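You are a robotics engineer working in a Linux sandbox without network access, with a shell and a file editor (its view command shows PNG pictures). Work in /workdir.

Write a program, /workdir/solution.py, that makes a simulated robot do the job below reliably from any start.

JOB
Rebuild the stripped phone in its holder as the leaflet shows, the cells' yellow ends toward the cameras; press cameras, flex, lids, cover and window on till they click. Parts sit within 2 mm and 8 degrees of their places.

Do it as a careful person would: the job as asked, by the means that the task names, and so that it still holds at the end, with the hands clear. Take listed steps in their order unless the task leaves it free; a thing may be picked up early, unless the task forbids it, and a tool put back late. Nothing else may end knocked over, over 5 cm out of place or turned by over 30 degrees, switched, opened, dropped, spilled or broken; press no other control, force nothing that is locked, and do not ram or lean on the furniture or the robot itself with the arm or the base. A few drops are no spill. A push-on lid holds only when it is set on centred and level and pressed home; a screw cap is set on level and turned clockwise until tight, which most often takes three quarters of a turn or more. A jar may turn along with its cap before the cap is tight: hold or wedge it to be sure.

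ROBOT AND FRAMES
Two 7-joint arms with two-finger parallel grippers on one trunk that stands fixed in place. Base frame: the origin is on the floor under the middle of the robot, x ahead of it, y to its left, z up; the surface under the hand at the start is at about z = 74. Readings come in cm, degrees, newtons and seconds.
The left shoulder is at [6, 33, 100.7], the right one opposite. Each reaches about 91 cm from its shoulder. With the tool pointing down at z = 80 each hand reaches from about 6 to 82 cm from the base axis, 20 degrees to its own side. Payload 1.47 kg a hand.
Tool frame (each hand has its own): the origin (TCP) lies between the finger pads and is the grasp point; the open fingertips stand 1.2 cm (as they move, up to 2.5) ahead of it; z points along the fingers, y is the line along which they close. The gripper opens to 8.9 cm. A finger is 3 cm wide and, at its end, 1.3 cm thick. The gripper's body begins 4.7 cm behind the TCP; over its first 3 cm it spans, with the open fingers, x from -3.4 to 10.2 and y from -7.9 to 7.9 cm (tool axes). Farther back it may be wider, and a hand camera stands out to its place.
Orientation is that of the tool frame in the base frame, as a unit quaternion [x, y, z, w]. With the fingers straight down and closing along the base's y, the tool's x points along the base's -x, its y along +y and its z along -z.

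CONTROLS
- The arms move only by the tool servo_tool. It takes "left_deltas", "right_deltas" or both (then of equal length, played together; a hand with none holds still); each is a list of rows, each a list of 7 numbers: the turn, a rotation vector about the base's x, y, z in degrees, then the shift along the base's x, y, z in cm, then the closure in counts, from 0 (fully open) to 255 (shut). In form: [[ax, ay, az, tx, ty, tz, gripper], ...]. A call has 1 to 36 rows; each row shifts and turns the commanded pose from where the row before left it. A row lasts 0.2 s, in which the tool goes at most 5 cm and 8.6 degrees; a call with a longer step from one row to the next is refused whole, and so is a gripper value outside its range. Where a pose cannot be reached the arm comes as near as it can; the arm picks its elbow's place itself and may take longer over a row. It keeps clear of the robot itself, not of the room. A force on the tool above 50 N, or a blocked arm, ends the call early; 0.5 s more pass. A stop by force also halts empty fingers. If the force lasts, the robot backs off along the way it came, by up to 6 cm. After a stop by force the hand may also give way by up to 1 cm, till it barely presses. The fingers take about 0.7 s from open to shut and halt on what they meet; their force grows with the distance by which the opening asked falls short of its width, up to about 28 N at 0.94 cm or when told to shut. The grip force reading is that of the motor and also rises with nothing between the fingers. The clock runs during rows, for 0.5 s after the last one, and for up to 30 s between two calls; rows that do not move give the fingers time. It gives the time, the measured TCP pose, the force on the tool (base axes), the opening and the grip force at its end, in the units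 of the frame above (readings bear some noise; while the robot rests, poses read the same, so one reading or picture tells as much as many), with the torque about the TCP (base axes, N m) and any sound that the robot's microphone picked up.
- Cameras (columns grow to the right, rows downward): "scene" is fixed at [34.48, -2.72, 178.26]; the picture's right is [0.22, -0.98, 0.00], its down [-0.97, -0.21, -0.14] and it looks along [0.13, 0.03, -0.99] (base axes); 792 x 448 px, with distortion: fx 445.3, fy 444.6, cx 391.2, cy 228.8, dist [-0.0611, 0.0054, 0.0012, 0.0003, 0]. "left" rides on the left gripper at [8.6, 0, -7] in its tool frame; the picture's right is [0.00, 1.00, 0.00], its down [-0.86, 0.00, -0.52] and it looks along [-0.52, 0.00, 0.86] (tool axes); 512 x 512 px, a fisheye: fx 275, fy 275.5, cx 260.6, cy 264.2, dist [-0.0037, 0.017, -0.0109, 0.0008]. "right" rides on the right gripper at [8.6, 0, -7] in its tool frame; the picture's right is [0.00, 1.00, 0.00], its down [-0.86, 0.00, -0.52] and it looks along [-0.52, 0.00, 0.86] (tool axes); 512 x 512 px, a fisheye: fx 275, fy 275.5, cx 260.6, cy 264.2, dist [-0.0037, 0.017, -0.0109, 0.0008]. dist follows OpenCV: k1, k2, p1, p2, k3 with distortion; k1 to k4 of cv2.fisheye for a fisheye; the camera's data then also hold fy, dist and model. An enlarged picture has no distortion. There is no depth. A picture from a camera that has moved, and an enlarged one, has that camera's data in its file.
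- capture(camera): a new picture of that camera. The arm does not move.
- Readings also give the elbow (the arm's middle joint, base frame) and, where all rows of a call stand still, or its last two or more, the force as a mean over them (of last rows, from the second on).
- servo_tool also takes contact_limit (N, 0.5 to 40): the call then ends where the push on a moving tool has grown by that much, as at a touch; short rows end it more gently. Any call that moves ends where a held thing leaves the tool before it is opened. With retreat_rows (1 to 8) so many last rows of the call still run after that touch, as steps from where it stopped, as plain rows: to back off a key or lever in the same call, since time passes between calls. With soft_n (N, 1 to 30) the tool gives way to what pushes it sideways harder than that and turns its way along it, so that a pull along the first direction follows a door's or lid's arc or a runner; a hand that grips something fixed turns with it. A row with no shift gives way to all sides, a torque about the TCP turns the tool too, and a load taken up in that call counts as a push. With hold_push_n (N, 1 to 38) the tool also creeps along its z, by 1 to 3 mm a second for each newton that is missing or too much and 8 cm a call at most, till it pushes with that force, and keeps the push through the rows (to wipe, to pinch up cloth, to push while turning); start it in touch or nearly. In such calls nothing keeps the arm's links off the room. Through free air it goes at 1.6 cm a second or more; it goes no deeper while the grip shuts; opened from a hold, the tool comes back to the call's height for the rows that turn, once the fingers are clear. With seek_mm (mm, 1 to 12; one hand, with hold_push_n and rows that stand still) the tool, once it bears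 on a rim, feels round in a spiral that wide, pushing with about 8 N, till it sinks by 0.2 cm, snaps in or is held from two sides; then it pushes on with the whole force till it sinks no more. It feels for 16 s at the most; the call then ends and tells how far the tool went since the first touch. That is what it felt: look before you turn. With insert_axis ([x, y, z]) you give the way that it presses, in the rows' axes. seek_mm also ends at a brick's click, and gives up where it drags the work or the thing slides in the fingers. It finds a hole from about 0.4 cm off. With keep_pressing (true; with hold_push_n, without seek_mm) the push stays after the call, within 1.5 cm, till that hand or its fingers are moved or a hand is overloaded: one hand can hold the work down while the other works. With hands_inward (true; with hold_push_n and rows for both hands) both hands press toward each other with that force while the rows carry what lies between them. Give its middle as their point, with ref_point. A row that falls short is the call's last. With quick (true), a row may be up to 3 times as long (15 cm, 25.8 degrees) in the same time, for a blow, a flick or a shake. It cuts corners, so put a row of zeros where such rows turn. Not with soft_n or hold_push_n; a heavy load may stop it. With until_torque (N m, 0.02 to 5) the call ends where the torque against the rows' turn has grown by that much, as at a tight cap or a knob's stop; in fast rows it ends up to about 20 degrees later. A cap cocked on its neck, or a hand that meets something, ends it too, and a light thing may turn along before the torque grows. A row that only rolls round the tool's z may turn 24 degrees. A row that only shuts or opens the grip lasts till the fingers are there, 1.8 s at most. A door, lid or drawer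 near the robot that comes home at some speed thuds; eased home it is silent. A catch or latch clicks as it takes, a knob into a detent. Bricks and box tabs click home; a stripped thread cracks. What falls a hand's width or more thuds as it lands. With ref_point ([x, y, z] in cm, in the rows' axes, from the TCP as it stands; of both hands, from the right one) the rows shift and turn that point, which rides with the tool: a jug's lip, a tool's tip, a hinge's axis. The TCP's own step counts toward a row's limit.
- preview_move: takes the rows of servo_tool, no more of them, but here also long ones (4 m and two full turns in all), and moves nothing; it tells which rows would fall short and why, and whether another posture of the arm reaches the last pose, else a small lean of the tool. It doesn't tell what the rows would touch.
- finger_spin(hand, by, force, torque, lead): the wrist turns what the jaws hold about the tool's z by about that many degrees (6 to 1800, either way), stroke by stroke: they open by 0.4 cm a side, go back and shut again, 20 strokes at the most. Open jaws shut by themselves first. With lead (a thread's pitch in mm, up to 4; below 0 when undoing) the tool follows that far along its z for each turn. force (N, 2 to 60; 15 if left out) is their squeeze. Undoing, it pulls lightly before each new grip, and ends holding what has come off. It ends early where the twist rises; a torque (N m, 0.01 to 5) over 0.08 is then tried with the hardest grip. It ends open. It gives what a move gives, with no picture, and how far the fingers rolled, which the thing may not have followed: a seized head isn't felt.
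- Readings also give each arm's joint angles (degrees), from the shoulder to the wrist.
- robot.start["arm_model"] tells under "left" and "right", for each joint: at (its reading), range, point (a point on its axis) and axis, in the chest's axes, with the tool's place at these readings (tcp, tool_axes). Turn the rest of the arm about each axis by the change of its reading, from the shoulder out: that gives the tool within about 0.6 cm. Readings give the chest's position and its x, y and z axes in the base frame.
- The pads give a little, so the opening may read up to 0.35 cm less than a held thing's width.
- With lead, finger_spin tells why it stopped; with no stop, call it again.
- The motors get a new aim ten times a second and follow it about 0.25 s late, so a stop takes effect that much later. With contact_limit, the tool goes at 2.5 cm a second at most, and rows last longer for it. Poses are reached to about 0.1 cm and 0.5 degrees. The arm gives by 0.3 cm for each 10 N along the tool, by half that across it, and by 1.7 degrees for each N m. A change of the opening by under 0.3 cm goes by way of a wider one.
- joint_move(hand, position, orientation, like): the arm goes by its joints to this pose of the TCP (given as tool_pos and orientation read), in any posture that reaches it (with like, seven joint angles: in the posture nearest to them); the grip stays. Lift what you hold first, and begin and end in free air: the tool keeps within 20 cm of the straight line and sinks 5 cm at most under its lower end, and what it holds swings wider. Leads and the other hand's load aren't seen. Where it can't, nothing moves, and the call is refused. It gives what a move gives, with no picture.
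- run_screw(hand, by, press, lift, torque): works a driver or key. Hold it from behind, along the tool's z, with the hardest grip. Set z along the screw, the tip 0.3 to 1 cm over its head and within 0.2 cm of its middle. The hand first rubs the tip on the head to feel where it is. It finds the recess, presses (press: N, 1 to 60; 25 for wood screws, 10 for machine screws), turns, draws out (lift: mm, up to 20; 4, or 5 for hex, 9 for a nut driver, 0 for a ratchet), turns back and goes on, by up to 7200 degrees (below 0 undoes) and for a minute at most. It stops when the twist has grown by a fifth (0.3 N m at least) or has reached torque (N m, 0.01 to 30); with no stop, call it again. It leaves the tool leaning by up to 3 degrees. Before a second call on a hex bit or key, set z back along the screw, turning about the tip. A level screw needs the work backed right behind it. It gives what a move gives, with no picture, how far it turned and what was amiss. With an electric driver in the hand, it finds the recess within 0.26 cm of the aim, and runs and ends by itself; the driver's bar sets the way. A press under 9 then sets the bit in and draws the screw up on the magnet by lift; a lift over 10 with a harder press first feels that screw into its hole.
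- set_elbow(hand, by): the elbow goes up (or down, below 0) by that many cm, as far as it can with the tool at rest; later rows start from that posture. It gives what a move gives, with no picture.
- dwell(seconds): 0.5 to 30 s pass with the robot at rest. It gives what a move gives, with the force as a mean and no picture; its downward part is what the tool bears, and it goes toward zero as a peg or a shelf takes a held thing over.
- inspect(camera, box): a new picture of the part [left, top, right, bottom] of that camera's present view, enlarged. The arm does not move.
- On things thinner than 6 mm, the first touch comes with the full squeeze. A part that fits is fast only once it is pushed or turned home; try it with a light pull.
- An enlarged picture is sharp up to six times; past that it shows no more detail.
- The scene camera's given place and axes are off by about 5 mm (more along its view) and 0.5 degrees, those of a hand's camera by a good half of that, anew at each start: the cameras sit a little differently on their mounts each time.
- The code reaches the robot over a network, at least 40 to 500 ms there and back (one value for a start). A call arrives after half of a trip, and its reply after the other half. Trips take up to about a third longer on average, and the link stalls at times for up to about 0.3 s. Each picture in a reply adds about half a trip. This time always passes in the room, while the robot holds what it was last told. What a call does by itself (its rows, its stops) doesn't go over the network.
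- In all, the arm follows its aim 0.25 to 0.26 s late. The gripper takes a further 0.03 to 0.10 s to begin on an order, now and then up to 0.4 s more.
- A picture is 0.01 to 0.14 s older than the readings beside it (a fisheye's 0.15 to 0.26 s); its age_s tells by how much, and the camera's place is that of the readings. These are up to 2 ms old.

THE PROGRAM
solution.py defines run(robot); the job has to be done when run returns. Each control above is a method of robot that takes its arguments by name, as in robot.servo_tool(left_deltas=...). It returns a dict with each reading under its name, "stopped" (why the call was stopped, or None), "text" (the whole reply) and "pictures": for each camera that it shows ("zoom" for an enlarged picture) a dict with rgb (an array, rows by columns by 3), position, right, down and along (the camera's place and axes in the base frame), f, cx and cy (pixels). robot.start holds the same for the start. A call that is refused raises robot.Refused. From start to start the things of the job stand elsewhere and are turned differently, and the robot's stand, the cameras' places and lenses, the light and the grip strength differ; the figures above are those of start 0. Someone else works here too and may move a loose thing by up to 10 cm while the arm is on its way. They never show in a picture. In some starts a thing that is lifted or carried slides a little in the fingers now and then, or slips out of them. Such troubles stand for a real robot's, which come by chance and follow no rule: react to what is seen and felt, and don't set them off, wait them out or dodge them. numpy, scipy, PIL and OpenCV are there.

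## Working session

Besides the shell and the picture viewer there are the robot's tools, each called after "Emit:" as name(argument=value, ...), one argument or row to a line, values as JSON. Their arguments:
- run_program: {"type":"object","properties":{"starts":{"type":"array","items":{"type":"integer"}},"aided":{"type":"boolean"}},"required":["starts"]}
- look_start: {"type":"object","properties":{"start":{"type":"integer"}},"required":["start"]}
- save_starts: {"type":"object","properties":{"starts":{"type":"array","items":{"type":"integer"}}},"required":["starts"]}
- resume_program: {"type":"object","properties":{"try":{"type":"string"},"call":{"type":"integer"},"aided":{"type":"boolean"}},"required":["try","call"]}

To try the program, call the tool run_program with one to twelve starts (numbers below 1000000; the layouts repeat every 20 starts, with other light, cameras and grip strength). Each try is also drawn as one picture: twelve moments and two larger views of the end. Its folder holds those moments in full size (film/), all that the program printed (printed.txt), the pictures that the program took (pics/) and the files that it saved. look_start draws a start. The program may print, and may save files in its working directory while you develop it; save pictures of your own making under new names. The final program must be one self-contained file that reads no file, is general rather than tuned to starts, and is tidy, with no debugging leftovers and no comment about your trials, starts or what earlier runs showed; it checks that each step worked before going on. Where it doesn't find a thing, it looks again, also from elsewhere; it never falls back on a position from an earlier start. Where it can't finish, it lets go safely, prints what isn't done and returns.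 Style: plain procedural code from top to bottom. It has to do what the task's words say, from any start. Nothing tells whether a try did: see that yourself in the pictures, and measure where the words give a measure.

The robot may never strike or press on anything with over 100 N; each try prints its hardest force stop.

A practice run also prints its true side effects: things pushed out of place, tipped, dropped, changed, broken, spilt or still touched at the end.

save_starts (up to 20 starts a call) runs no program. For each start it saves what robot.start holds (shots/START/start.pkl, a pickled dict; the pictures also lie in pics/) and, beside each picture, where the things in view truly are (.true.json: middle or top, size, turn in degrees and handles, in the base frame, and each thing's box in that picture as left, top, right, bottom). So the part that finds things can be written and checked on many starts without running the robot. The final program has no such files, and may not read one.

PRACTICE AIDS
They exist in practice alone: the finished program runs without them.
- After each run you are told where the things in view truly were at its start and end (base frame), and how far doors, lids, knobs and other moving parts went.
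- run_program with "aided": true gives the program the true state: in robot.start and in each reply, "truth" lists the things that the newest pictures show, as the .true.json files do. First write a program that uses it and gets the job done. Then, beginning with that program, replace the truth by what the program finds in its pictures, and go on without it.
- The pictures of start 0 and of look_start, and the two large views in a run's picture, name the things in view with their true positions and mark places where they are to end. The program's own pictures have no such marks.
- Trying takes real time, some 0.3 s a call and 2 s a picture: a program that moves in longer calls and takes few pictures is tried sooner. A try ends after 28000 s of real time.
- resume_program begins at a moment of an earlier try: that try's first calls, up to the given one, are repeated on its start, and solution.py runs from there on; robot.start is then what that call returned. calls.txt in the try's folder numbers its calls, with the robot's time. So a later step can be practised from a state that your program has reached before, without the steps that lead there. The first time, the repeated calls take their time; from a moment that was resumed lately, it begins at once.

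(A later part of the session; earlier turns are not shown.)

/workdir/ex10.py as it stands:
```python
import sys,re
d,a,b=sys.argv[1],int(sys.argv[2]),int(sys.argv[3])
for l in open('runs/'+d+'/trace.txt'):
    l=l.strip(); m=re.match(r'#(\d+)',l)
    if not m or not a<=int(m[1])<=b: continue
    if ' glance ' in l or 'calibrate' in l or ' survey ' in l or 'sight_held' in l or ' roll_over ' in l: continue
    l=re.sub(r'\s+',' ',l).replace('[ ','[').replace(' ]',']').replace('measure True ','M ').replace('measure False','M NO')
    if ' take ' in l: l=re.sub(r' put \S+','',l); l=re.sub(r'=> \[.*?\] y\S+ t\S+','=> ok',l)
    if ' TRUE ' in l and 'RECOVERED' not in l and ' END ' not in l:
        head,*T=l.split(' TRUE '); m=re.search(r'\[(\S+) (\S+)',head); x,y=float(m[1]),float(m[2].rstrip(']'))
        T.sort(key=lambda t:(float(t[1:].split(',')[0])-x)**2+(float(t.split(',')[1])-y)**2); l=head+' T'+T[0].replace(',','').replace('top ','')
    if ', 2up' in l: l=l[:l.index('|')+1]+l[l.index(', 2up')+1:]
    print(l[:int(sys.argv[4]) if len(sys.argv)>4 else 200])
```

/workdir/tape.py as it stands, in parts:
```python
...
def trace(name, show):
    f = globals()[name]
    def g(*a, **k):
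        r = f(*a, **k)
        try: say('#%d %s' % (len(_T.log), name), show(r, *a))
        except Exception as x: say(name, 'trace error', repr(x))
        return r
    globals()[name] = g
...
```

```bash
cd /workdir && cat src/j_run.py
```

```text
# ---------------------------------------------------------------------------------------------
# The job
# ---------------------------------------------------------------------------------------------

def look_closely(job, thing, seat=None):
    """Measure the thing from over its likely grip, or else from near by. Gives whether it is there."""
    plan = (seat and thing["name"] in FALLEN and plan_fitting(job, thing, seat)) or plan_taking(job, thing)
    choices = [(hand, pose) for hand in job["hands"] for pose in viewpoints(job, hand, middle_of(thing))]
    if plan:
        choices.insert(0, (plan["hand"], above(job, hand_at(plan["take"], 0.4))))
    for hand, pose in choices:
        if not travel(job, hand, pose):
            return measure(job, hand, thing)
    forget(job, thing)
    return False


def merit_of(job, thing):
    """A sighting's score, halved where it may be only a poorer reading of another."""
    shared = any(other["score"] > thing["score"] and covers(other, middle_of(thing), 0.3) for other in believed(job))
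    return thing["score"] / (1 + shared)


def confirm(job, seat, least):
    """The best sighting of the seat's part that a close look bears out, or None."""
    while True:
        own = [thing for thing in job["loose"] if part_of(thing) == SEATS[seat][0]]
        thing = max(own, key=lambda thing: merit_of(job, thing), default=None)
        if thing is None or merit_of(job, thing) <= least:
            return None
        if look_closely(job, thing, seat):
            return thing
        if thing["score"] > 0.45:
            job["missed"] = middle_of(thing)


def stray(job, part):
    """The lost part, measured, if it lies where the holder has changed; else None."""
    job["loose"] = [thing for thing in job["loose"] if part_of(thing) != part or not thing.get("stray")]
    hand, pose, before = job["noted"]
    view = holder_view(job, hand, pose)
    for patch in changed_patches(before, view["raster"])[:2]:
        patch = apply(job["holder"], patch)
        middle, (length, width), yaw = cv2.minAreaRect(patch[:, :2].astype(np.float32))
        level = top_under(np.array([(*middle, 0)]), obstacles(job), table_level(job))
        pose = pose_at((*middle, level), yaw + 90 * (width > length))
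        thing = dict(name=part, pose=pose, score=1.0, stray=True, change=dict(view, patch=patch))
        job["loose"].insert(0, thing)
        if look_closely(job, thing):
            return thing
    return None


def views_by_distance(job, point):
    """The views that cover all the table within reach, the nearest to the point first."""
    def distance(choice):
        return np.linalg.norm((choice[2] - point)[:2]) + 6 * (choice[0] is not job["busy"])

    return sorted(grid_views(job, (28, 16, 2, -12)), key=distance)


def spread_out(job):
    """Lay aside every part that leans or lies on something, the highest first, and look at what
    was under it."""
    for _ in range(12):
        for thing in believed(job):
            doubtful = thing["name"] == "cover" or thing["score"] < 0.5 or crowded(job, thing)
            if doubtful and thing["name"] != "rest" and "flat" not in thing:
                look_closely(job, thing)
        raised = [thing for thing in believed(job) if not thing.get("flat", True)]
        if not raised:
            return
        thing = max(raised, key=lambda thing: middle_of(thing)[2])
        place = middle_of(thing)
        for other in believed(job):
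            if other is not thing and np.linalg.norm(middle_of(other) - place) < MODELS[thing["name"]]["radius"] + 4:
                other.pop("flat", None)
        set_aside(job, thing)
        glance(job, *views_by_distance(job, place)[0])


def locate(job, seat):
    """Find the seat's part: where it was seen, else from one view after another, else under the cover."""
    thing = confirm(job, seat, 0.45)
    for choice in views_by_distance(job, job["missed"]):
        if thing is None:
            glance(job, *choice)
            thing = confirm(job, seat, 0.3)
    thing = thing or confirm(job, seat, 0.15)
    cover = None if thing or "cover" not in wanted(job) else confirm(job, "cover", 0.4)
    if cover:
        place = middle_of(cover)
        set_aside(job, cover)
        glance(job, *views_by_distance(job, place)[0])
        thing = confirm(job, seat, 0.15)
    return thing


def fetch_and_fit(job, thing, seat, plan):
    """Take the part to its seat as planned. Gives whether it sits."""
    hand = plan["hand"]
    held = take(job, thing, plan)
    if held is None:
        let_go(job, hand)
        return False
    clear_sightings(job, thing)
    job["clicks"] = 0
    placed = put_in(job, seat, plan, held)
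    if placed and settle(job, seat):
        return True
    if holding(hand):
        lay_down(job, hand, thing, held)
    else:
        look_for(job, thing["name"], (seat_pose(job, seat) if placed else hand["aim"])[:3, 3])
    return False


def at_seat(job, thing, seat):
    """Whether the thing has fallen nearly into its seat."""
    off = inverse(seat_pose(job, seat)) @ thing["pose"]
    return np.hypot(*off[:2, 3]) < 0.6 and abs(wrap(yaw_of(off), period_of(thing["name"]))) < 12 and tilt_of(off) < 15


def install(job, seat):
    """Find the seat's part, lay it right way up where there is room if need be, and fit it. What
    has fallen on the holder comes first. Gives whether the part sits."""
    part, job["clicks"] = SEATS[seat][0], 0
    note_holder(job)
    for _ in range(16):
        thing = (part in job["lost"] and stray(job, part)) or locate(job, seat)
        if thing is None and part in job["lost"]:
            break
        if thing is None:
            look_for(job, part, job["holder"][:3, 3])
        elif thing["name"] != part:
            roll_over(job, thing)
        elif at_seat(job, thing, seat) and settle(job, seat):
            forget(job, thing)
            return True
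        elif not thing["flat"] or (plan := plan_fitting(job, thing, seat)) is None:
            set_aside(job, thing)
        elif fetch_and_fit(job, thing, seat, plan):
            return True
    return False


def prepare(job):
    """Find the holder, measure both cameras on it, and look over the table."""
    right, left = job["hands"]
    park(job, left)
    job["holder"] = find_holder(job, right)
    seen = calibrate(job, right)
    park(job, right)
    find_holder(job, left)
    holder = mean_pose(seen + calibrate(job, left))
    job.update(holder=pose_at(holder[:3, 3], yaw_of(holder)), missed=holder[:3, 3])
    survey(job)


def withdraw(job):
    """Set down whatever the busy hand still holds, and take the hand away from the work."""
    hand = job["busy"]
    if hand is None or job["holder"] is None:
        return
    if holding(hand):
        move(job, hand, at_height(hand["aim"], table_level(job) + 1.5), step=0.3, contact_limit=3)
        let_go(job, hand)
    park(job, hand)


def run(robot):
    hands = [new_hand(robot.start, name) for name in ("right", "left")]
    job = dict(robot=robot, hands=hands, busy=None, holder=None, noted=None, filled=[], clicks=0,
               loose=[], lost=set(), missed=None, failed=[], slid=[])
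    try:
        prepare(job)
        spread_out(job)
        for seat in SEATS:
            if not install(job, seat):
                raise RuntimeError(f"the {seat} could not be fitted")
            job["filled"].append(seat)
    except (RuntimeError, robot.Refused) as trouble:
        print(f"Stopped: {trouble}. Not done:", ", ".join(seat for seat in SEATS if seat not in job["filled"]))
    withdraw(job)
```

```bash
cd /workdir && python3 ex10.py 044_start77 0 140 200 | head -90
```

```text
#62 M earpiece [35.88 7.09 74.31] y23.4 t19.7 raised | 2up 0.94 z0.3 t20 T[35.9 7.1 74.5] 75.00 y22 t19
#66 M window [34.26 7.08 74.01] y67.2 t0.0 flat | 2up 0.87 z0.2 t2 T[34.1 7.1 74.2] 74.40 y248 t0
#69 M cover [44.75 -31.15 74.01] y123.7 t0.0 flat | up 0.95 z0.0 t0 T[44.7 -31.2 74.5] 75.00 y124 t0
#71 M front camera [35.54 1.31 74.01] y57.8 t0.0 flat | up 0.98 z0.0 t0 T[35.5 1.4 74.3] 74.50 y58 t0
#79 take earpiece right take 270 off -1.68 w 0.8 room 0.31/0.00 depth 0.31 gap 0.00 lean 0 slant 14 => None w 0.34
#92 M NO earpiece [35.88 7.09 74.31] y23.4 t19.7 raised | 2up 0.25 z0.0 t17 T[37.1 7.4 74.3] 74.50 y-21 t180
#97 M cell [61.65 8.3 74.01] y-52.4 t0.0 flat | up 0.91 z-0.1 t0 T[61.7 8.3 74.3] 74.50 y-52 t0
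#105 take cell left take 180 off 0.00 w 2.4 room 0.55/0.36 depth 0.45 gap 0.09 lean 0 slant 0 => ok w 2.40 depth 0.50
#119 sight_seated left cell [-0.01 -0.01 -0.04] y0.1 t0.4 0.82
#119 settle SETTLED left cell True
#123 M cell [59.39 24.81 74.01] y132.8 t0.0 flat | up 0.91 z0.0 t0 T[59.4 24.9 74.3] 74.50 y133 t0
#131 take cell left take 90 off 0.00 w 5.4 room 0.55/0.36 depth 0.45 gap 0.09 lean 0 slant 0 => ok w 5.40 depth 0.45
#135 DROP right cell [-3.58 2.25]
#139 look_for cell [44.93 -2.8 81.61]: cell 0.40 [50.2 -9.2] z0.0; cell 0.22 [43.6 -3.2] z2.8; cell on its side 0.15 [48. -5.3] z0.3 T[43.6 -3.0 77.3] 77.90 y-21 t8
```

```bash
cd /workdir && cat src/i_place.py; cat exp8.py; cat build.sh; cat traces.py | head -120
```

```text
# ---------------------------------------------------------------------------------------------
# Fitting a part
# ---------------------------------------------------------------------------------------------

def sight_held(job, hand, name, held):
    """From one view of both, the held part's pose in the phone's frame, how far it has slid in
    the fingers, and how well the view bears that out."""
    model = MODELS[name]
    view = look_at(job, hand, apply(hand["aim"] @ held, UP * 0.2), model["radius"] + 2.2)
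    pose, score = track([view], name, view["hand"] @ held, (0.1, 0.1, 0.03, 1, 1, 1))
    phone, share = sight_phone(job, view, solids_of(model["blocks"], pose, 0.06))
    return inverse(phone) @ pose, np.linalg.norm((pose - view["hand"] @ held)[:3, 3]), min(score, share)


def clearance(job, seat, plan):
    """How high over its seat the part can be moved about without touching anything."""
    thing = dict(name=SEATS[seat][0], pose=seat_pose(job, seat))
    points = np.r_[footprint(thing, 0.2), footprint(thing, 0.0) / 2 + middle_of(thing) / 2]
    return max(top_under(points, obstacles(job), 0.0) - thing["pose"][2, 3], plan["gap"]) + 0.22


def clicked(job, seat):
    return seat in CLICKING and job["clicks"] > 0


def line_up(job, hand, seat, target, held):
    """Bring the held part to a pose in the phone's frame. Gives whether it is still well held."""
    name = SEATS[seat][0]
    for attempt in range(8):
        if clicked(job, seat):
            break
        seen, slid, score = sight_held(job, hand, name, held)
        if slid > 0.15 or score < 0.4 or not holding(hand):
            return False
        miss = job["holder"][:3, :3] @ (target - seen)[:3, 3]
        twist = wrap(yaw_of(target) - yaw_of(seen)) * (period_of(name) > 1)
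        worst = np.abs(miss[:2]).max() + np.radians(abs(twist)) * MODELS[name]["radius"] / 2
        if worst < 0.045 + 0.008 * attempt and score > 0.6 - 0.05 * attempt:
            break
        lean = turn(np.r_[0.2 * np.cos(2.4 * attempt), 0.2 * np.sin(2.4 * attempt), 0])
        part = apply(hand["aim"] @ held, NONE)
        axes = lean @ turn(UP * (yaw_of(hand["aim"]) + twist))
        move(job, hand, pose_at(part + miss * (0.85, 0.85, 0.5) - axes @ held[:3, 3], axes=axes))
    return True


def put_in(job, seat, plan, held):
    """Carry the held part to its seat, line it up and set it down. Gives whether that was done."""
    hand, name = plan["hand"], SEATS[seat][0]
    yaw = plan["put"]["yaw"] + (yaw_of(held) if period_of(name) == 1 else -plan["take"]["yaw"])
    clear = clearance(job, seat, plan)
    target = pose_at(np.add(SEATS[seat][1], UP * clear), yaw)
    goal = job["holder"] @ target @ inverse(held)
    goal = pose_at(goal[:3, 3], yaw_of(goal))
    if travel(job, hand, above(job, goal)):
        return False
    if move(job, hand, goal, step=0.5, contact_limit=4)["stopped"] and not holding(hand):
        return False
    for attempt in range(4):
        if not line_up(job, hand, seat, target, held):
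            return False
        start = hand["aim"]
        move(job, hand, shifted(start, -UP * (clear + 0.3)), step=0.08, contact_limit=3)
        if clicked(job, seat):
            break
        seen, _, _ = sight_held(job, hand, name, held)
        sunk = seen[2, 3] - SEATS[seat][1][2] < 0.05
        if sunk or attempt == 3 or np.abs((seen - target)[:2, 3]).max() < 0.085 + 0.01 * attempt:
            break
        move(job, hand, shifted(start, job["holder"][:3, :3] @ (target - seen)[:3, 3] * (0.5, 0.5, 0)))
    let_go(job, hand)
    return True


def sight_seated(job, hand, seat):
    """The part's pose in the frame of its seat, from a slanting view and a steep one, and how
    well they bear that out."""
    name, place = SEATS[seat][0], seat_pose(job, seat)
    model, solids = MODELS[name], phone_solids(job, -0.02)
    rise(job, hand, OPENING)
    views = [look_at(job, hand, place[:3, 3], model["radius"] + 2.2)]
    views += second_view(job, hand, views[0], place[:3, 3], model["radius"] + 2.2)
    for view in views:
        back = job["holder"] @ inverse(sight_phone(job, view, solids_of(model["blocks"], place, 0.25))[0])
        view["pose"] = back @ view["pose"]
    edges = model["edges"][model["edges"][:, 0, 2] > 0.3]
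    shifts = [NONE, UP * 0.13, *(turn(UP * yaw) @ (far, 0, 0.15) for yaw in range(0, 360, 45) for far in (0.2, 0.45))]
    pose, share = fit_among(views, edges, model["blocks"], place, (0.3, 0.3, 0.3, 6, 6, 4), solids, shifts)
    return inverse(place) @ pose, share


def settle(job, seat):
    """Slide the part into its seat if it rides on a wall, and press it home where the job asks
    for that or it stands proud. Gives whether it sits; a part that clicks must have been heard to."""
    name, place, presses = SEATS[seat][0], seat_pose(job, seat), 0
    spots = (0, 0.4, -0.4) if MODELS[name]["radius"] > 3.5 else (0,)
    for _ in range(6):
        if not clicked(job, seat):
            off, share = sight_seated(job, job["busy"], seat)
            miss, twist = np.hypot(*off[:2, 3]), abs(wrap(yaw_of(off), period_of(name)))
            if share < 0.5 or miss > 0.8 or twist > 15:
                return False
            level = off[2, 3] < 0.085 and highest_corner(name, off) < 0.15 and tilt_of(off) < 6.5
            if seat not in CLICKING and miss < 0.12 and twist < 5 and level:
                return True
            if miss > 0.12:
                away = job["holder"][:3, :3] @ off[:3, 3] * (1, 1, 0)
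                press(job, top_of(name, shifted(place, away)), phone_solids(job), 3, -away)
                continue
        presses += 1
        for spot in spots:
            press(job, top_of(name, place, spot), phone_solids(job), min(12 * presses, 25))
        if clicked(job, seat):
            return True
    return False

# let chosen parts fall over the phone, once each, to practise finding them again
_put_in, _dropped = put_in, set()
def put_in(job, seat, plan, held):
    start = job['robot'].start
    key = int(abs(start['left_joint angles'][0]) * 10 + abs(start['left_joint angles'][1]) * 10 + abs(start['right_joint angles'][0]) * 10)
    k = list(SEATS).index(seat)
    if (k + key) % 3 or seat in _dropped:
        return _put_in(job, seat, plan, held)
    _dropped.add(seat)
    rng = np.random.default_rng(key + k)
    hand, name = plan["hand"], SEATS[seat][0]
    yaw = plan["put"]["yaw"] + (yaw_of(held) if period_of(name) == 1 else -plan["take"]["yaw"])
    goal = job["holder"] @ pose_at(np.add(SEATS[seat][1], 0) * (0.5, 0.5, 1) + (rng.uniform(-4, 4), rng.uniform(-4, 4), 0), yaw + rng.uniform(-30, 30)) @ inverse(held)
    goal = above(job, pose_at(goal[:3, 3], yaw_of(goal)))
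    if not within_reach(job, hand, goal) or travel(job, hand, goal):
        return _put_in(job, seat, plan, held)
    move(job, hand, width=width_of(hand) + 0.5, rest=4)
    say('#%d DROP' % len(_T.log), seat, (goal @ held - job['holder'])[:2, 3])
    return False
#!/bin/bash
# build.sh            -> final program
# build.sh dev [x.py] -> with tape, overrides and traces
cd /workdir
if [ "$1" = dev ]; then shift; cat src/*.py "$@" tape.py traces.py > solution.py; [ -n "$RESUME" ] && echo "RESUME = $RESUME" >> solution.py; else cat src/*.py > solution.py; fi
python3 -m py_compile solution.py && wc -l solution.py
def TH(t): return '%s %.2f %s' % (t['name'], t['score'], middle_of(t)[:2].round(1))
def PL(r): return r and '%s take %d put %s off %.2f w %.1f room %.2f/%.2f depth %.2f gap %.2f lean %d slant %.0f' % (r['hand']['name'], r['take']['yaw'], r.get('put', {}).get('yaw'), r['take']['offset'], r['take']['width'], r['take']['room'], r.get('put', {}).get('room', 0), r['depth'], r.get('gap', 0), r['take']['lean'], np.degrees(r['take']['slant']))
LONG = {'cell':'battery cell','motor':'vibration motor','flex':'flex bridge','copper lid':'copper shield lid','cover':'teal back cover','window':'camera window'}
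def TR(part):
    T = [t for t in _T.last.get('truth', []) if part in t['name'] or LONG.get(part) == t['name']]
    return ' '.join('TRUE %s top %.2f y%d t%d' % (t['centre'], t['foot_top_z'][1] if 'foot_top_z' in t else 0, t.get('yaw', 0) + 90, t.get('tilt', 0)) for t in T)
_FITS = []
def _keep(name):
    f = globals()[name]
    def g(job, view, name_, *a):
        r = f(job, view, name_, *a); w = name_[len(PART_OF[name_]):].split()
        _FITS.append('%s%s %.2f z%.1f t%.0f' % ('' if name == 'lying_flat' else '2', w[-1] if w else 'up', r[1], r[0][2, 3] - 74, tilt_of(r[0]))); return r
    globals()[name] = g
_keep('lying_flat'); _keep('lying_anyhow')
def _fits():
    s = ', '.join(_FITS); _FITS.clear(); return s
trace('calibrate', lambda r, job, hand: '%s %s %s | %s' % (hand['name'], (hand['mount'] - CAMERA)[:3, 3], turn_of(hand['mount'] @ inverse(CAMERA)), [P(p) for p in r]))
trace('survey', lambda r, job: 'holder %s ' % P(job['holder']) + '; '.join(TH(t) for t in believed(job)))
trace('glance', lambda r, job, hand, pose, point: P(pose))
trace('changed_patches', lambda r, a, b: [(len(p), p.mean(0)[:2].round(1).tolist(), np.ptp(p, axis=0)[:2].round(1).tolist()) for p in r])
trace('measure', lambda r, job, hand, thing: '%s %s %s %s | %s %s' % (r, thing['name'], P(thing['pose']), 'flat' if thing.get('flat') else 'raised', _fits(), TR(part_of(thing))))
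trace('take', lambda r, job, thing, plan: '%s %s => %s w %.2f' % (thing['name'], PL(plan), P(r), _T.last[plan['hand']['name'] + '_width']) + ('' if r is None else ' depth %.2f' % (r[2, 3] + MODELS[thing['name']]['height'] + tip_drop(plan['take']['width']))))
trace('lay_down', lambda r, job, hand, thing, held, *a: '%s %s' % (thing['name'], P(hand['aim'])))
trace('look_for', lambda r, job, part, point: '%s %s: %s %s' % (part, point, '; '.join(TH(t) + ' z%.1f' % (t['pose'][2, 3] - 74) for t in [t for t in job['loose'] if part_of(t) == part][:3]), TR(part)))
trace('roll_over', lambda r, job, thing: TH(thing))
trace('sight_held', lambda r, job, hand, name, held: '%s slid %.2f %.2f' % (P(shifted(r[0], -min((np.array(v[1]) for v in SEATS.values() if v[0] == name), key=lambda p: np.linalg.norm(p - r[0][:3, 3])))), r[1], r[2]))
trace('sight_seated', lambda r, job, hand, seat: '%s %s %.2f' % (seat, P(r[0]), r[1]))
trace('press', lambda r, job, spot, solids, force, drag=None: '%s %d drag %s clicks %d' % ((spot - job['holder'])[:2, 3], force, drag, job['clicks']))
trace('push', lambda r, job, thing, solids, way: '%s %s %s' % (TH(thing), way, _T.last.get('right_tool_pos')))
trace('settle', lambda r, job, seat: 'SETTLED %s %s' % (seat, r))
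trace('slide_clear', lambda r, job, thing: TH(thing))
```

```bash
cd /workdir && python3 ex10.py 044_start77 140 700 190 | grep -i -n "earpiece" | head -40
```

```text
16:#323 M NO earpiece [40.9 -13.97 74.35] y71.9 t2.7 raised | 2up 0.54 z0.2 t44 T[37.1 7.4 74.3] 74.50 y-21 t180
17:#327 M NO earpiece [47.46 -6.3 74.06] y8.8 t2.1 raised | 2up 0.00 z-0.1 t4 T[37.1 7.4 74.3] 74.50 y-21 t180
18:#331 M NO earpiece [53.49 -5.48 73.82] y0.9 t12.9 raised | 2up 0.00 z-0.0 t39 T[37.1 7.4 74.3] 74.50 y-21 t180
19:#335 M earpiece [41.23 -12.96 74.41] y71.3 t32.4 raised | 2up 0.53 z0.4 t32 T[37.1 7.4 74.3] 74.50 y-21 t180
20:#342 take earpiece right take 180 off 1.24 w 1.6 room 0.25/0.00 depth 0.27 gap 0.00 lean 0 slant 1 => None w 1.08
21:#350 M earpiece [41.31 -12.91 74.33] y70.4 t28.1 raised | 2up 0.59 z0.3 t28 T[37.1 7.4 74.3] 74.50 y-21 t180
23:#357 slide_clear earpiece 0.49 [41.6 -11.6]
24:#362 M NO earpiece [41.55 -11.74 74.33] y70.4 t28.1 raised | 2up 0.54 z0.1 t27 T[37.1 7.4 74.3] 74.50 y-21 t180
25:#368 M earpiece [41.59 -11.75 74.23] y70.3 t13.5 raised | 2up 0.53 z0.2 t14 T[37.1 7.4 74.3] 74.50 y-21 t180
27:#375 slide_clear earpiece 0.49 [42.7 -11.3]
28:#380 M earpiece [43.03 -11.91 74.01] y70.2 t0.0 flat | 2up 0.53 z0.1 t32 T[37.1 7.4 74.3] 74.50 y-21 t180
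29:#387 take earpiece right take 90 off -1.49 w 0.8 room 0.50/0.00 depth 0.50 gap 0.00 lean 0 slant 0 => None w 0.26
30:#395 M earpiece [42.57 -13.05 74.05] y70.6 t19.3 raised | 2up 0.55 z0.0 t19 T[37.1 7.4 74.3] 74.50 y-21 t180
31:#402 take earpiece right take 90 off -1.49 w 0.8 room 0.51/0.00 depth 0.51 gap 0.00 lean 0 slant 19 => None w 0.29
32:#410 M earpiece [42.34 -13.27 73.93] y69.7 t33.7 raised | 2up 0.58 z-0.1 t34 T[37.1 7.4 74.3] 74.50 y-21 t180
34:#417 slide_clear earpiece 0.49 [43.6 -12.9]
35:#422 M earpiece [43.95 -12.88 74.01] y71.5 t0.0 flat | 2up 0.49 z-0.1 t14 T[37.1 7.4 74.3] 74.50 y-21 t180
36:#429 take earpiece right take 90 off -0.22 w 0.8 room 0.50/0.31 depth 0.45 gap 0.14 lean 0 slant 0 => None w 0.06
38:#437 M earpiece [44.5 -11.43 74.01] y72.0 t0.0 flat | 2up 0.55 z0.2 t40 T[37.1 7.4 74.3] 74.50 y-21 t180
40:#444 slide_clear earpiece 0.49 [44.6 -12.6]
41:#449 M earpiece [44.54 -13.57 74.01] y72.1 t0.0 flat | 2up 0.57 z-0.3 t26 T[37.1 7.4 74.3] 74.50 y-21 t180
42:#456 take earpiece right take 90 off -0.22 w 0.8 room 0.50/0.31 depth 0.45 gap 0.14 lean 0 slant 0 => None w 0.23
43:#464 M earpiece [44.86 -13.05 74.01] y72.6 t0.0 flat | 2up 0.54 z0.0 t6 T[37.1 7.4 74.3] 74.50 y-21 t180
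44:#471 take earpiece right take 90 off -0.22 w 0.8 room 0.50/0.31 depth 0.45 gap 0.14 lean 0 slant 0 => None w 0.24
45:#479 M earpiece [44.54 -14.36 74.01] y72.1 t0.0 flat | 2up 0.52 z-0.0 t15 T[37.1 7.4 74.3] 74.50 y-21 t180
46:#488 take earpiece right take 180 off 0.00 w 1.6 room 0.50/0.00 depth 0.45 gap 0.45 lean 0 slant 0 => ok w 1.72 depth 0.47
47:#501 sight_seated earpiece [-0.55 -0.03 0.21] y1.1 t7.6 0.58
49:#512 sight_seated earpiece [-0.01 0.09 0.15] y0.6 t2.9 0.60
51:#521 sight_seated earpiece [-0.18 0.17 0.14] y0.4 t2.7 0.61
53:#532 sight_seated earpiece [-0.03 0.02 0.15] y1.0 t2.9 0.61
55:#541 sight_seated earpiece [0.11 0.1 0.14] y0.7 t2.9 0.61
57:#552 sight_seated earpiece [-0.21 -0.07 0.14] y0.3 t2.7 0.61
59:#559 settle SETTLED earpiece False
60:#561 look_for earpiece [54.1 -5.23 76.63]: earpiece 0.40 [43.6 -24.] z0.0; earpiece 0.33 [41.2 -13.1] z0.4; earpiece upside down 0.27 [53.4 -5.2] z4.3 T[37.1 7.4 74.3] 74.50 y-21 t180
62:#568 M earpiece [54.34 -5.22 77.06] y-0.1 t11.4 raised | 2up 0.53 z3.1 t11, 2down 0.64 z3.2 t3, 2end 0.51 z3.2 t36, 2side 0.42 z1.9 t38 T[37.1 7.4 74.3] 74.50 y-21 t180
63:#572 sight_seated earpiece [0.25 -0.02 0.13] y-0.5 t2.5 0.61
65:#583 sight_seated earpiece [0.09 0.09 0.12] y-0.4 t3.1 0.63
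67:#594 sight_seated earpiece [0.09 -0.16 0.13] y-0.2 t4.8 0.60
69:#605 sight_seated earpiece [0.08 -0.11 0.14] y-1.0 t2.4 0.61
71:#616 sight_seated earpiece [-0.17 0.04 0.14] y-1.2 t2.5 0.61
```

```bash
cd /workdir && cat ex10.py; ls runs | tail -50 | tr '\n' ' '; grep -h "measure" runs/044_start77/printed.txt | head -3; sed -n 1,151p src/b_shapes.py
```

```text
import sys,re
d,a,b=sys.argv[1],int(sys.argv[2]),int(sys.argv[3])
for l in open('runs/'+d+'/trace.txt'):
    l=l.strip(); m=re.match(r'#(\d+)',l)
    if not m or not a<=int(m[1])<=b: continue
    if ' glance ' in l or 'calibrate' in l or ' survey ' in l or 'sight_held' in l or ' roll_over ' in l: continue
    l=re.sub(r'\s+',' ',l).replace('[ ','[').replace(' ]',']').replace('measure True ','M ').replace('measure False','M NO')
    if ' take ' in l: l=re.sub(r' put \S+','',l); l=re.sub(r'=> \[.*?\] y\S+ t\S+','=> ok',l)
    if ' TRUE ' in l and 'RECOVERED' not in l and ' END ' not in l:
        head,*T=l.split(' TRUE '); m=re.search(r'\[(\S+) (\S+)',head); x,y=float(m[1]),float(m[2].rstrip(']'))
        T.sort(key=lambda t:(float(t[1:].split(',')[0])-x)**2+(float(t.split(',')[1])-y)**2); l=head+' T'+T[0].replace(',','').replace('top ','')
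    if ', 2up' in l: l=l[:l.index('|')+1]+l[l.index(', 2up')+1:]
    print(l[:int(sys.argv[4]) if len(sys.argv)>4 else 200])
037_start78 038_start64 038_start65 038_start67 038_start69 038_start74 038_start77 039_start60 039_start61 039_start64 039_start65 040_start0 041_start60 041_start63 041_start65 041_start66 041_start67 041_start69 042_start222 042_start223 042_start224 042_start225 042_start226 042_start227 042_start228 042_start229 042_start230 042_start231 042_start232 042_start233 043_start234 043_start235 043_start236 043_start237 043_start238 043_start239 043_start240 043_start241 043_start242 043_start246 043_start250 043_start252 044_start70 044_start71 044_start72 044_start73 044_start74 044_start75 044_start76 044_start77 # ---------------------------------------------------------------------------------------------
# What the things look like
# ---------------------------------------------------------------------------------------------

# A shape is a list of blocks: (x, y, length, width, corner radius, foot, top, colour). A block
# whose foot is at its top is a print. The first block is the body.
SHAPES = {
    "cell": [
        (0, 0, 5.4, 2.4, 0, 0.02, 0.55, "black"),
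        (2.295, 0, 0.8, 2.4, 0, 0.55, 0.55, "yellow")],
    "front camera": [
        (0, 0, 0.9, 0.9, 0, 0.03, 0.5, "gold"),
        (0, 0, 0.68, 0.68, 0.34, 0.5, 0.5, "ring"),
        (0, 0, 0.556, 0.556, 0.278, 0.5, 0.5, "glass"),
        (0, 0, 0.2, 0.2, 0.1, 0.5, 0.5, "lens")],
    "earpiece": [
        (0, 0, 0.8, 1.6, 0, 0.025, 0.5, "white"),
        (0, 0, 0.3, 1.1, 0, 0.5, 0.5, "black")],
    "usb board": [
        (0, 0, 1.9, 1.9, 0, 0, 0.15, "blue"),
        (0.65, -0.15, 0.4, 0.9, 0, 0.15, 0.15, "gold"),
        (-0.5, 0, 0.88, 0.98, 0.12, 0.15, 0.5, "silver")],
    "main board": [
        (0, 0, 2.6, 3.2, 0, 0, 0.15, "green"),
        (-1.0, 0.95, 0.4, 0.9, 0, 0.15, 0.15, "gold"),
        (0.2, -0.3, 1.38, 1.88, 0, 0.15, 0.545, "silver"),
        (0.2, -0.3, 1.2, 1.7, 0, 0.545, 0.545, "green"),
        (0.2, -0.05, 0.9, 0.9, 0, 0.545, 0.545, "black"),
        (0.2, -0.83, 0.7, 0.4, 0, 0.545, 0.545, "black")],
    "zoom camera": [
        (0, 0, 1.2, 1.2, 0, 0.03, 0.7, "silver"),
        (0, 0, 0.91, 0.91, 0.455, 0.7, 0.7, "ring"),
        (0, 0, 0.744, 0.744, 0.372, 0.7, 0.7, "glass"),
        (0, 0, 0.27, 0.27, 0.135, 0.7, 0.7, "lens")],
    "wide camera": [
        (0, 0, 1.5, 1.5, 0, 0, 0.7, "black"),
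        (0, 0, 1.136, 1.136, 0.568, 0.7, 0.7, "ring"),
        (0, 0, 0.93, 0.93, 0.465, 0.7, 0.7, "glass"),
        (0, 0, 0.34, 0.34, 0.17, 0.7, 0.7, "lens")],
    "motor": [
        (0, 0, 1.1, 1.1, 0.55, 0.035, 0.5, "silver"),
        (0, 0, 0.6, 0.6, 0.3, 0.5, 0.5, "gold")],
    "loudspeaker": [
        (0, 0, 1.9, 1.4, 0, 0, 0.5, "black"),
        (0, 0, 1.41, 1.0, 0, 0.5, 0.5, "red")],
    "flex": [
        (0, 0, 7.4, 1.0, 0, 0.5, 0.55, "orange")],
    "speaker lid": [
        (0, 0, 2.2, 1.7, 0.12, 0, 0.4, "silver"),
        *[(0.239 * k, 0, 0.097, 0.995, 0, 0.4, 0.4, "black") for k in range(-3, 4)]],
    "copper lid": [
        (0, 0, 1.7, 2.2, 0.12, 0.015, 0.45, "copper")],
    "cover": [
        (0, 0, 12.8, 5.9, 0.55, 0.03, 0.95, "teal"),
        (4.44, 1.81, 3.39, 1.68, 0, 0.95, 0.95, None)],
    "window": [
        (0, 0, 3.76, 2.08, 0.4, 0, 0.4, "black"),
        *[(x, 0, d, d, d / 2, 0.4, 0.4, colour) for x in (-0.85, 0.85)
          for d, colour in ((1.196, "ring"), (0.978, "glass"), (0.36, "lens"))]],
    "holder": [
        (0, 0, 16.0, 9.6, 0.1, -2.6, -1.55, "grey"),
        *[(x, 0, 1.05, 3.37, 0, -1.55, -0.2, "black") for x in (-6.97, 6.97)],
        (0, 0, 12.79, 5.89, 0.53, -0.15, 0, "grey"),
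        *[(x, y, 0.526, 0.526, 0.263, -0.125, -0.12, "silver") for x in (-7, 7) for y in (-1, 1)]],
    "rest": [
        (0, 0, 5.0, 16.0, 0, 0, 0.3, "sky"),
        (0, -5.8, 3.6, 1.8, 0, 0.3, 1.1, "sky"),
        (0, 0, 3.0, 2.6, 0, 0.3, 1.1, "sky"),
        (0, 5.8, 2.6, 3.0, 0, 0.3, 1.1, "sky")],
}

# What more there is to see of a part that has fallen over.
UNDERSIDES = {
    "flex upside down": [(x, 0, 0.55, 0.9, 0, 0.05, 0.5, "black") for x in (-3.425, 3.425)],
    "flex on its side": [(0.25, y, 0.45, 0.55, 0, 0.05, 0.95, "black") for y in (-3.425, 3.425)],
    "speaker lid upside down": [(0, 0, 1.94, 1.44, 0, 0.4, 0.4, "silver")],
    "copper lid upside down": [(0, 0, 1.44, 1.94, 0, 0.435, 0.435, "copper")],
    "cover upside down": [(0, 0, 12.48, 5.58, 0.3, 0.92, 0.92, "teal")],
}

# A fallen flex can be held only by its two ends; a block that reaches over both stands for it.
BY_THE_ENDS = {"flex upside down": (0, 0, 7.4, 0.9, 0, 0.05, 0.5, None),
               "flex on its side": (0.25, 0, 0.5, 7.4, 0, 0.05, 0.95, None)}

# The turn after which a thing looks and fits the same, where that is not half a turn.
SYMMETRY = {"cell": 360, "usb board": 360, "main board": 360, "cover": 360, "holder": 360, "rest": 360,
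            "front camera": 90, "zoom camera": 90, "wide camera": 90, "motor": 1, "motor upside down": 1,
            "flex on its side": 360}

# The shades of each colour, from shadow to glare, in a picture balanced on the table's colour.
TABLE_COLOUR = np.array([165.0, 150.0, 120.0])
COLOURS = {
    "black": ((35, 34, 32), (105, 105, 103)),
    "glass": ((30, 29, 27), (200, 198, 188)),
    "lens": ((45, 53, 92), (65, 75, 117), (130, 134, 152), (200, 200, 203)),
    "ring": ((80, 79, 75), (225, 226, 222)),
    "grey": ((90, 95, 100), (200, 200, 205)),
    "silver": ((155, 152, 142), (255, 255, 250)),
    "white": ((185, 182, 170), (255, 252, 238)),
    "yellow": ((195, 160, 40), (216, 181, 45), (240, 215, 115)),
    "gold": ((150, 112, 30), (215, 172, 55), (230, 220, 120), (235, 237, 195)),
    "copper": ((155, 100, 55), (218, 160, 98), (225, 212, 158)),
    "orange": ((180, 100, 36), (220, 123, 43), (210, 155, 115)),
    "red": ((150, 45, 38), (200, 63, 54), (205, 110, 104)),
    "green": ((42, 90, 52), (55, 120, 68), (112, 143, 113)),
    "blue": ((40, 68, 125), (52, 86, 155), (100, 118, 160)),
    "teal": ((18, 62, 60), (42, 108, 104), (62, 155, 150), (110, 170, 165), (83, 116, 109), (49, 98, 95)),
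    "sky": ((65, 115, 165), (100, 155, 210)),
    "table": ((115, 104, 83), (205, 187, 150)),
}

# Pockets in the phone's floor: x, y, length, width. Their walls have a lead-in.
POCKETS = {
    "left cell": (-0.95, 1.375, 5.46, 2.46),
    "right cell": (-0.95, -1.375, 5.46, 2.46),
    "front camera": (5.55, -2.05, 0.96, 0.96),
    "earpiece": (5.6, -0.2, 0.86, 1.66),
    "usb board": (-5.05, 0.15, 1.96, 1.96),
    "main board": (3.45, -0.95, 2.66, 3.26),
    "zoom camera": (3.55, 1.82, 1.26, 1.26),
    "wide camera": (5.25, 1.82, 1.56, 1.56),
    "motor": (-5.2, 2.0, 1.16, 1.16),
    "loudspeaker": (-5.05, -1.85, 1.96, 1.46),
}
WALL_UPRIGHT, WALL_TOP, WALL_LEAD = 0.137, 0.212, 0.12
FLOOR_HEIGHT = 2.6      # of the phone's floor over the table

# The leaflet's steps in their order: the part, and where its foot is to be.
SEATS = {
    "left cell": ("cell", (-0.95, 1.375, 0.02)),
    "right cell": ("cell", (-0.95, -1.375, 0.02)),
    **{name: (name, (*POCKETS[name][:2], 0.02)) for name in (
        "front camera", "earpiece", "usb board", "main board", "zoom camera", "wide camera", "motor", "loudspeaker")},
    "flex": ("flex", (-0.975, 0, 0.15)),
    "speaker lid": ("speaker lid", (-5.05, -1.85, 0.28)),
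    "copper lid": ("copper lid", (3.65, -1.25, 0.18)),
    "cover": ("cover", (0, 0, 0)),
    "window": ("window", (4.44, 1.81, 0.87)),
}
CLICKING = ("front camera", "zoom camera", "wide camera", "flex", "speaker lid", "copper lid", "cover", "window")

# Beside the holder's shape, the fingers must clear the pockets' walls and the tabs that fix it.
FIXTURES = [(0, 0, 12.8, 5.9, 0, 0, WALL_TOP, None), (0, 0, 2.4, 14.4, 0, -2.6, -2.3, None),
            (0, 0, 0.9, 12.9, 0, -2.6, -1.9, None)]

UP = np.array([0.0, 0.0, 1.0])
NONE = np.zeros(3)
QUARTERS = (0, 90, 180, 270)
AROUND = np.array([(x, y, 0.0) for x in (-1, 0, 1) for y in (-1, 0, 1)])
```

```bash
cd /workdir && cat > t70.py <<'E'
import re,glob,sys,collections
good=collections.defaultdict(list); bad=[]
for d in sorted(glob.glob('runs/0[34]*')):
    if int(d[5:8])<30: continue
    try: L=open(d+'/trace.txt').read().split('\n')
    except: continue
    for l in L:
        l=re.sub(r'\s+',' ',l).replace('[ ','[').replace(' ]',']')
        m=re.match(r'#(\d+).* measure True (.*?) \[(\S+) (\S+) (\S+)\] y(\S+) t(\S+) (flat|raised) \| (.*?) TRUE (.*)',l)
        if not m: continue
        name=m[2]; x,y,z=map(float,(m[3],m[4],m[5]))
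        T=[(float(a),float(b),int(t)) for a,b,t in re.findall(r'\[(\S+), (\S+), \S+\] top \S+ y\S+ t(\d+)',m[10])]
        if not T: continue
        dist,t=min((((a-x)**2+(b-y)**2)**.5,t) for a,b,t in T)
        way='up'
        for w in ('down','end','side'):
            if name.endswith(w): way=w
        fits=[f.split() for f in m[9].split(', ')]
        sc=[float(f[1]) for f in fits if f[0]=='2'+way] or [float(f[1]) for f in fits if f[0]==way]
        if not sc: continue
        s=sc[-1]
        ok=dist<1.0 and ((way=='up')==(t<62))
        if way=='up':
            if ok: good[name].append((s,z,d[5:],m[1]))
            else: bad.append((name,s,round(z,1),float(m[7]),round(dist,1),t,d[5:],m[1]))
for k,v in good.items():
    v.sort(); print(k,len(v),'low:',[(s,round(z-74,1)) for s,z,_,_ in v[:8]])
c=collections.defaultdict(list)
for b in bad: c[b[0],b[6]].append((b[1],round(b[2]-74,1),b[4],b[5]))
for k,v in c.items(): print(k,len(v),v[:5])
E
python3 t70.py
```

```text
cover 337 low: [(0.45, 1.3), (0.46, 0.6), (0.46, 1.5), (0.47, 0.2), (0.47, 1.0), (0.48, 0.2), (0.48, 0.5), (0.48, 1.7)]
front camera 48 low: [(0.73, 0.0), (0.75, 0.0), (0.82, 3.3), (0.86, 0.0), (0.89, 0.0), (0.93, 0.0), (0.94, 2.7), (0.95, -0.0)]
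cell 111 low: [(0.64, 0.0), (0.68, 0.1), (0.69, 0.0), (0.71, 3.0), (0.72, 0.0), (0.72, 0.1), (0.72, 2.8), (0.72, 2.9)]
earpiece 55 low: [(0.63, 2.8), (0.83, -0.0), (0.83, -0.0), (0.84, 3.1), (0.86, -0.0), (0.86, -0.0), (0.86, 0.0), (0.87, 2.6)]
usb board 48 low: [(0.76, 0.0), (0.78, 0.0), (0.78, 0.4), (0.79, 0.0), (0.8, 0.0), (0.8, 3.0), (0.8, 3.2), (0.82, -0.0)]
main board 48 low: [(0.54, 0.0), (0.73, 0.0), (0.75, 2.9), (0.76, -0.1), (0.77, 0.0), (0.8, 0.0), (0.81, 0.0), (0.82, 0.0)]
zoom camera 40 low: [(0.75, -0.0), (0.76, -0.0), (0.77, -0.0), (0.77, 0.0), (0.83, 0.0), (0.87, 0.0), (0.9, 3.2), (0.91, 0.0)]
wide camera 32 low: [(0.69, 0.0), (0.71, 0.0), (0.9, 0.0), (0.9, 0.0), (0.91, 0.0), (0.91, 0.0), (0.91, 0.0), (0.92, 0.0)]
motor 44 low: [(0.68, 0.0), (0.73, 0.0), (0.73, 3.2), (0.75, 0.0), (0.76, 0.0), (0.81, 0.0), (0.81, 0.0), (0.83, 2.8)]
loudspeaker 46 low: [(0.6, -0.0), (0.74, 1.2), (0.77, 0.0), (0.82, 0.0), (0.84, 0.0), (0.84, 1.2), (0.86, 1.2), (0.86, 1.3)]
flex 85 low: [(0.66, 0.1), (0.81, 0.1), (0.84, 0.0), (0.85, 0.0), (0.87, -0.0), (0.87, -0.0), (0.87, 0.5), (0.88, -0.0)]
speaker lid 52 low: [(0.77, 2.9), (0.8, 0.3), (0.81, -0.0), (0.81, 1.1), (0.84, 0.7), (0.85, -0.0), (0.86, -0.0), (0.86, 0.0)]
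copper lid 49 low: [(0.65, 1.1), (0.77, 0.0), (0.77, 0.3), (0.78, -0.0), (0.78, 0.6), (0.79, 0.5), (0.81, 0.0), (0.81, 0.0)]
window 49 low: [(0.59, 1.0), (0.65, -0.0), (0.65, 0.0), (0.66, -0.3), (0.67, 3.6), (0.68, -0.0), (0.68, 3.7), (0.7, 0.0)]
('zoom camera', '031_start74') 4 [(0.51, -0.2, 11.1, 0), (0.51, 0.5, 12.3, 0), (0.52, 0.0, 12.2, 0), (0.48, -0.1, 12.6, 0)]
('flex', '035_start63') 2 [(0.8, 0.7, 0.5, 180), (0.65, 1.3, 0.5, 174)]
('cover', '035_start63') 1 [(0.52, 1.5, 1.1, 3)]
('cover', '038_start64') 1 [(0.62, 0.0, 0.1, 180)]
('cover', '038_start65') 1 [(0.57, 0.7, 1.0, 174)]
('cover', '041_start60') 1 [(0.45, 1.6, 2.5, 167)]
('cover', '041_start65') 2 [(0.51, 0.3, 0.2, 165), (0.57, 0.0, 0.1, 168)]
('cover', '041_start67') 1 [(0.69, 0.0, 0.1, 168)]
('cover', '041_start69') 1 [(0.62, 0.5, 0.2, 172)]
('earpiece', '044_start77') 15 [(0.53, 0.4, 20.8, 180), (0.59, 0.3, 20.7, 180), (0.53, 0.2, 19.7, 180), (0.53, 0.0, 20.2, 180), (0.55, 0.0, 21.2, 180)]
```

```bash
cd /workdir && cat replay.py; cat tape.py; python3 ex10.py 044_start73 100 260 190 | head -30; grep " survey " runs/044_start73/trace.txt
```

```text
import sys,os
src=open('/workdir/solution.py' if len(sys.argv)<3 or sys.argv[2]=='new' else sys.argv[1]+'/solution.py').read()
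exec(compile(src,'solution.py','exec'))
main(None,sys.argv[1],int(sys.argv[3]) if len(sys.argv)>3 else None)
open('/workdir/tmp/trace_'+os.path.basename(sys.argv[1])+'.txt','w').write('\n'.join(_OUT)+'\n')


# ======== development only: logging, tracing, replay ========
import pickle as _pk, time as _tm, os as _os, glob as _gl, json as _js, sys as _sy
np.set_printoptions(precision=2, suppress=True, linewidth=220)
_OUT = []
def say(*a):
    _OUT.append(' '.join(str(x) for x in a))
def P(p):
    return None if p is None else '%s y%.1f t%.1f' % (p[:3, 3].round(2), yaw_of(p), tilt_of(p))
class EndOfTape(Exception): pass
class Tape:
    def __init__(s, robot, old=None, upto=None):
        s.robot, s.log, s.old = robot, [], None
        if old:
            D = _pk.loads(b''.join(open(f, 'rb').read() for f in sorted(_gl.glob(old + '/tape*.*')))); s.old = D['log'][:upto]; s.start = D['start']
        else:
            s.start = robot.start
        s.Refused = robot.Refused if robot else ValueError
    def __getattr__(s, name):
        def call(**kw):
            n = len(s.log)
            if s.old is not None and n < len(s.old):
                e = s.old[n]
                if e['name'] != name: raise EndOfTape('diverged at %d: %s for %s' % (n, name, e['name']))
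                s.log.append(e); r = dict(e['r'])
                if 'refused' in r: raise s.Refused(r['refused'])
                r['pictures'] = {k: dict(p, rgb=cv2.imdecode(p['rgb'], 1)) for k, p in r['pictures'].items()}
            else:
                if s.robot is None: raise EndOfTape('end')
                try: r = getattr(s.robot, name)(**kw)
                except s.Refused as x:
                    s.log.append(dict(name=name, kw=kw, r=dict(refused=str(x)))); say('   #%d REFUSED' % (n + 1), name, str(x)[:100], kw.get('hand'), np.round(kw.get('position', 0), 1), np.round(kw.get('like', 0))); raise
                keep = dict(r, pictures={k: dict(p, rgb=cv2.imencode('.jpg' if _JPG else '.png', p['rgb'], [cv2.IMWRITE_JPEG_QUALITY, 98])[1]) for k, p in r.get('pictures', {}).items()})
                s.log.append(dict(name=name, kw=kw, r=keep))
            extra = [l for l in r['text'].split('\n') if not l.startswith(('t:', 'left_', 'right_', 'chest')) and 'joints allow a turn' not in l and ' so far: ' not in l and not l.startswith('head pan')]
            extra = [l.replace('the force on the tool changed by as much as was asked; the commanded pose now lies on the row\'s line, as far along as the tool got', 'TOUCH').replace(' (right hand)', '').replace(' (left hand)', '') for l in extra]
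            if extra and name != 'inspect' and extra[-1].split(': ')[-1] != 'TOUCH' or 'heard' in r['text']: say('   #%d' % (n + 1), name, ' | '.join(extra)[:260])
            if 't' in r: s.last = r
            return r
        return call
_JPG = False
def trace(name, show):
    f = globals()[name]
    def g(*a, **k):
        r = f(*a, **k)
        try: say('#%d %s' % (len(_T.log), name), show(r, *a))
        except Exception as x: say(name, 'trace error', repr(x))
        return r
    globals()[name] = g
def main(robot, old=None, upto=None):
    global _T
    _T = Tape(robot, old, upto); t0 = _tm.process_time()
    try: _run(_T)
    except EndOfTape as x:
        import traceback; say('END', x, [f.name for f in traceback.extract_tb(x.__traceback__)][2:])
    except Exception:
        import traceback; say(traceback.format_exc()); print(traceback.format_exc()[-600:])
    say('cpu %.0f calls %d t %.0f' % (_tm.process_time() - t0, len(_T.log), _T.last['t']))
    if robot is not None:
        st = dict(_T.start, pictures={k: dict(p, rgb=p['rgb'] if k != 'scene' else None) for k, p in _T.start['pictures'].items()})
        blob = _pk.dumps(dict(log=_T.log, start=st)); [open('tape%02d.bin' % (i // 30000000), 'wb').write(blob[i:i + 30000000]) for i in range(0, len(blob), 30000000)]; open('trace.txt', 'w').write('\n'.join(_OUT) + '\n'); print(_OUT[-1])
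_run = run
RESUME = None
def run(robot):
    main(robot, *(RESUME or ()))
#103 take cell left take 180 off 0.00 w 2.4 room 0.55/0.36 depth 0.45 gap 0.09 lean 0 slant 0 => ok w 2.40 depth 0.48
#118 sight_seated left cell [-0.02 0.01 0.01] y-0.2 t0.8 0.85
#118 settle SETTLED left cell True
#123 M cell [24.55 2.07 74.01] y141.9 t0.0 flat | up 0.86 z-0.1 t0 T[24.5 2.1 74.3] 74.50 y142 t0
#131 take cell left take 90 off 0.00 w 5.4 room 0.55/0.36 depth 0.45 gap 0.09 lean 0 slant 0 => ok w 5.37 depth 0.45
#135 DROP right cell [1.76 -3.34]
#141 look_for cell [40.29 -8.23 81.61]: cell upside down 0.69 [43.2 -13.9] z0.1 T[37.6 -3.7 76.9] 77.10 y0 t0
#146 changed_patches []
#151 M cell upside down [43.2 -14.12 74.01] y-1.2 t0.0 flat | 2up 0.12 z-0.0 t6, 2down 0.77 z0.0 t6, 2side 0.47 z0.1 t4 T[43.2 -14.0 74.3] 74.50 y179 t180
#160 take cell upside down left take 90 off 0.00 w 5.4 room 0.53/0.00 depth 0.53 gap 0.00 lean 0 slant 0 => ok w 5.38 depth 0.45
#167 lay_down cell upside down [43.2 -13.9 81.61] y89.2 t0.0
#169 changed_patches []
#174 M cell upside down [43.27 -14.05 74.01] y-0.7 t0.0 flat | 2up 0.10 z0.1 t5, 2down 0.74 z0.1 t5, 2side 0.47 z0.2 t3
#183 take cell upside down left take 90 off 0.00 w 5.4 room 0.53/0.00 depth 0.53 gap 0.00 lean 0 slant 0 => ok w 5.38 depth 0.42
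#190 lay_down cell upside down [43.2 -13.88 81.61] y89.6 t0.0
#192 changed_patches []
#197 M cell upside down [43.17 -13.95 74.01] y-0.4 t0.0 flat | 2up 0.10 z0.0 t1, 2down 0.81 z0.1 t1, 2side 0.52 z0.0 t32 T[43.2 -13.9 74.3] 74.60 y180 t180
#211 take cell upside down right take 270 off 0.07 w 5.4 room 0.53/0.00 depth 0.53 gap 0.00 lean 65 slant 0 => ok w 5.39 depth -0.19
#223 look_for cell [43.17 -13.95 74.27]: cell on its side 0.56 [43.2 -15.2] z-0.3; cell on its side 0.20 [36.9 -4.6] z-0.4; cell on its side 0.18 [37.9 -5.2] z2.3 T[43.2 -15.1 75.2] 76.40 y0
#228 changed_patches []
#232 M cell on its side [43.23 -15.17 74.01] y89.6 t0.0 flat | 2up 0.09 z0.6 t11, 2down 0.41 z-0.2 t7, 2side 0.81 z0.1 t1 T[43.2 -15.1 75.2] 76.40 y0 t90
#241 take cell on its side left take 0 off 0.00 w 5.4 room 2.40/0.00 depth 0.60 gap 0.00 lean 0 slant 0 => ok w 5.41 depth 0.57
#248 lay_down cell on its side [43.17 -15.07 81.61] y89.1 t0.0
#250 changed_patches []
#255 M cell on its side [43.19 -15.16 74.01] y89.6 t0.0 flat | 2up 0.06 z1.3 t14, 2down 0.30 z1.8 t40, 2side 0.81 z0.1 t1 T[43.2 -15.1 75.2] 76.40 y0 t90
#60 survey holder [38.54 -5.   76.61] y-0.0 t0.0 copper lid 0.87 [60.1  2.2]; earpiece 0.81 [51.7  5.3]; wide camera 0.79 [39.5 25.7]; flex 0.78 [50.4 11.8]; window 0.74 [45.  17.1]; cell 0.69 [26.7 25.5]; usb board 0.69 [34.9 13.3]; loudspeaker 0.67 [39.1  7.3]; cover 0.67 [ 49.8 -28.7]; cell 0.67 [24.5  2.1]; speaker lid 0.64 [33.2 12.8]; zoom camera 0.61 [43.4  3.3]; rest 0.58 [53.5 -5. ]; motor 0.56 [47.9  4.6]; main board 0.54 [ 35.6 -18.3]; front camera 0.52 [44.  21.8]
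```

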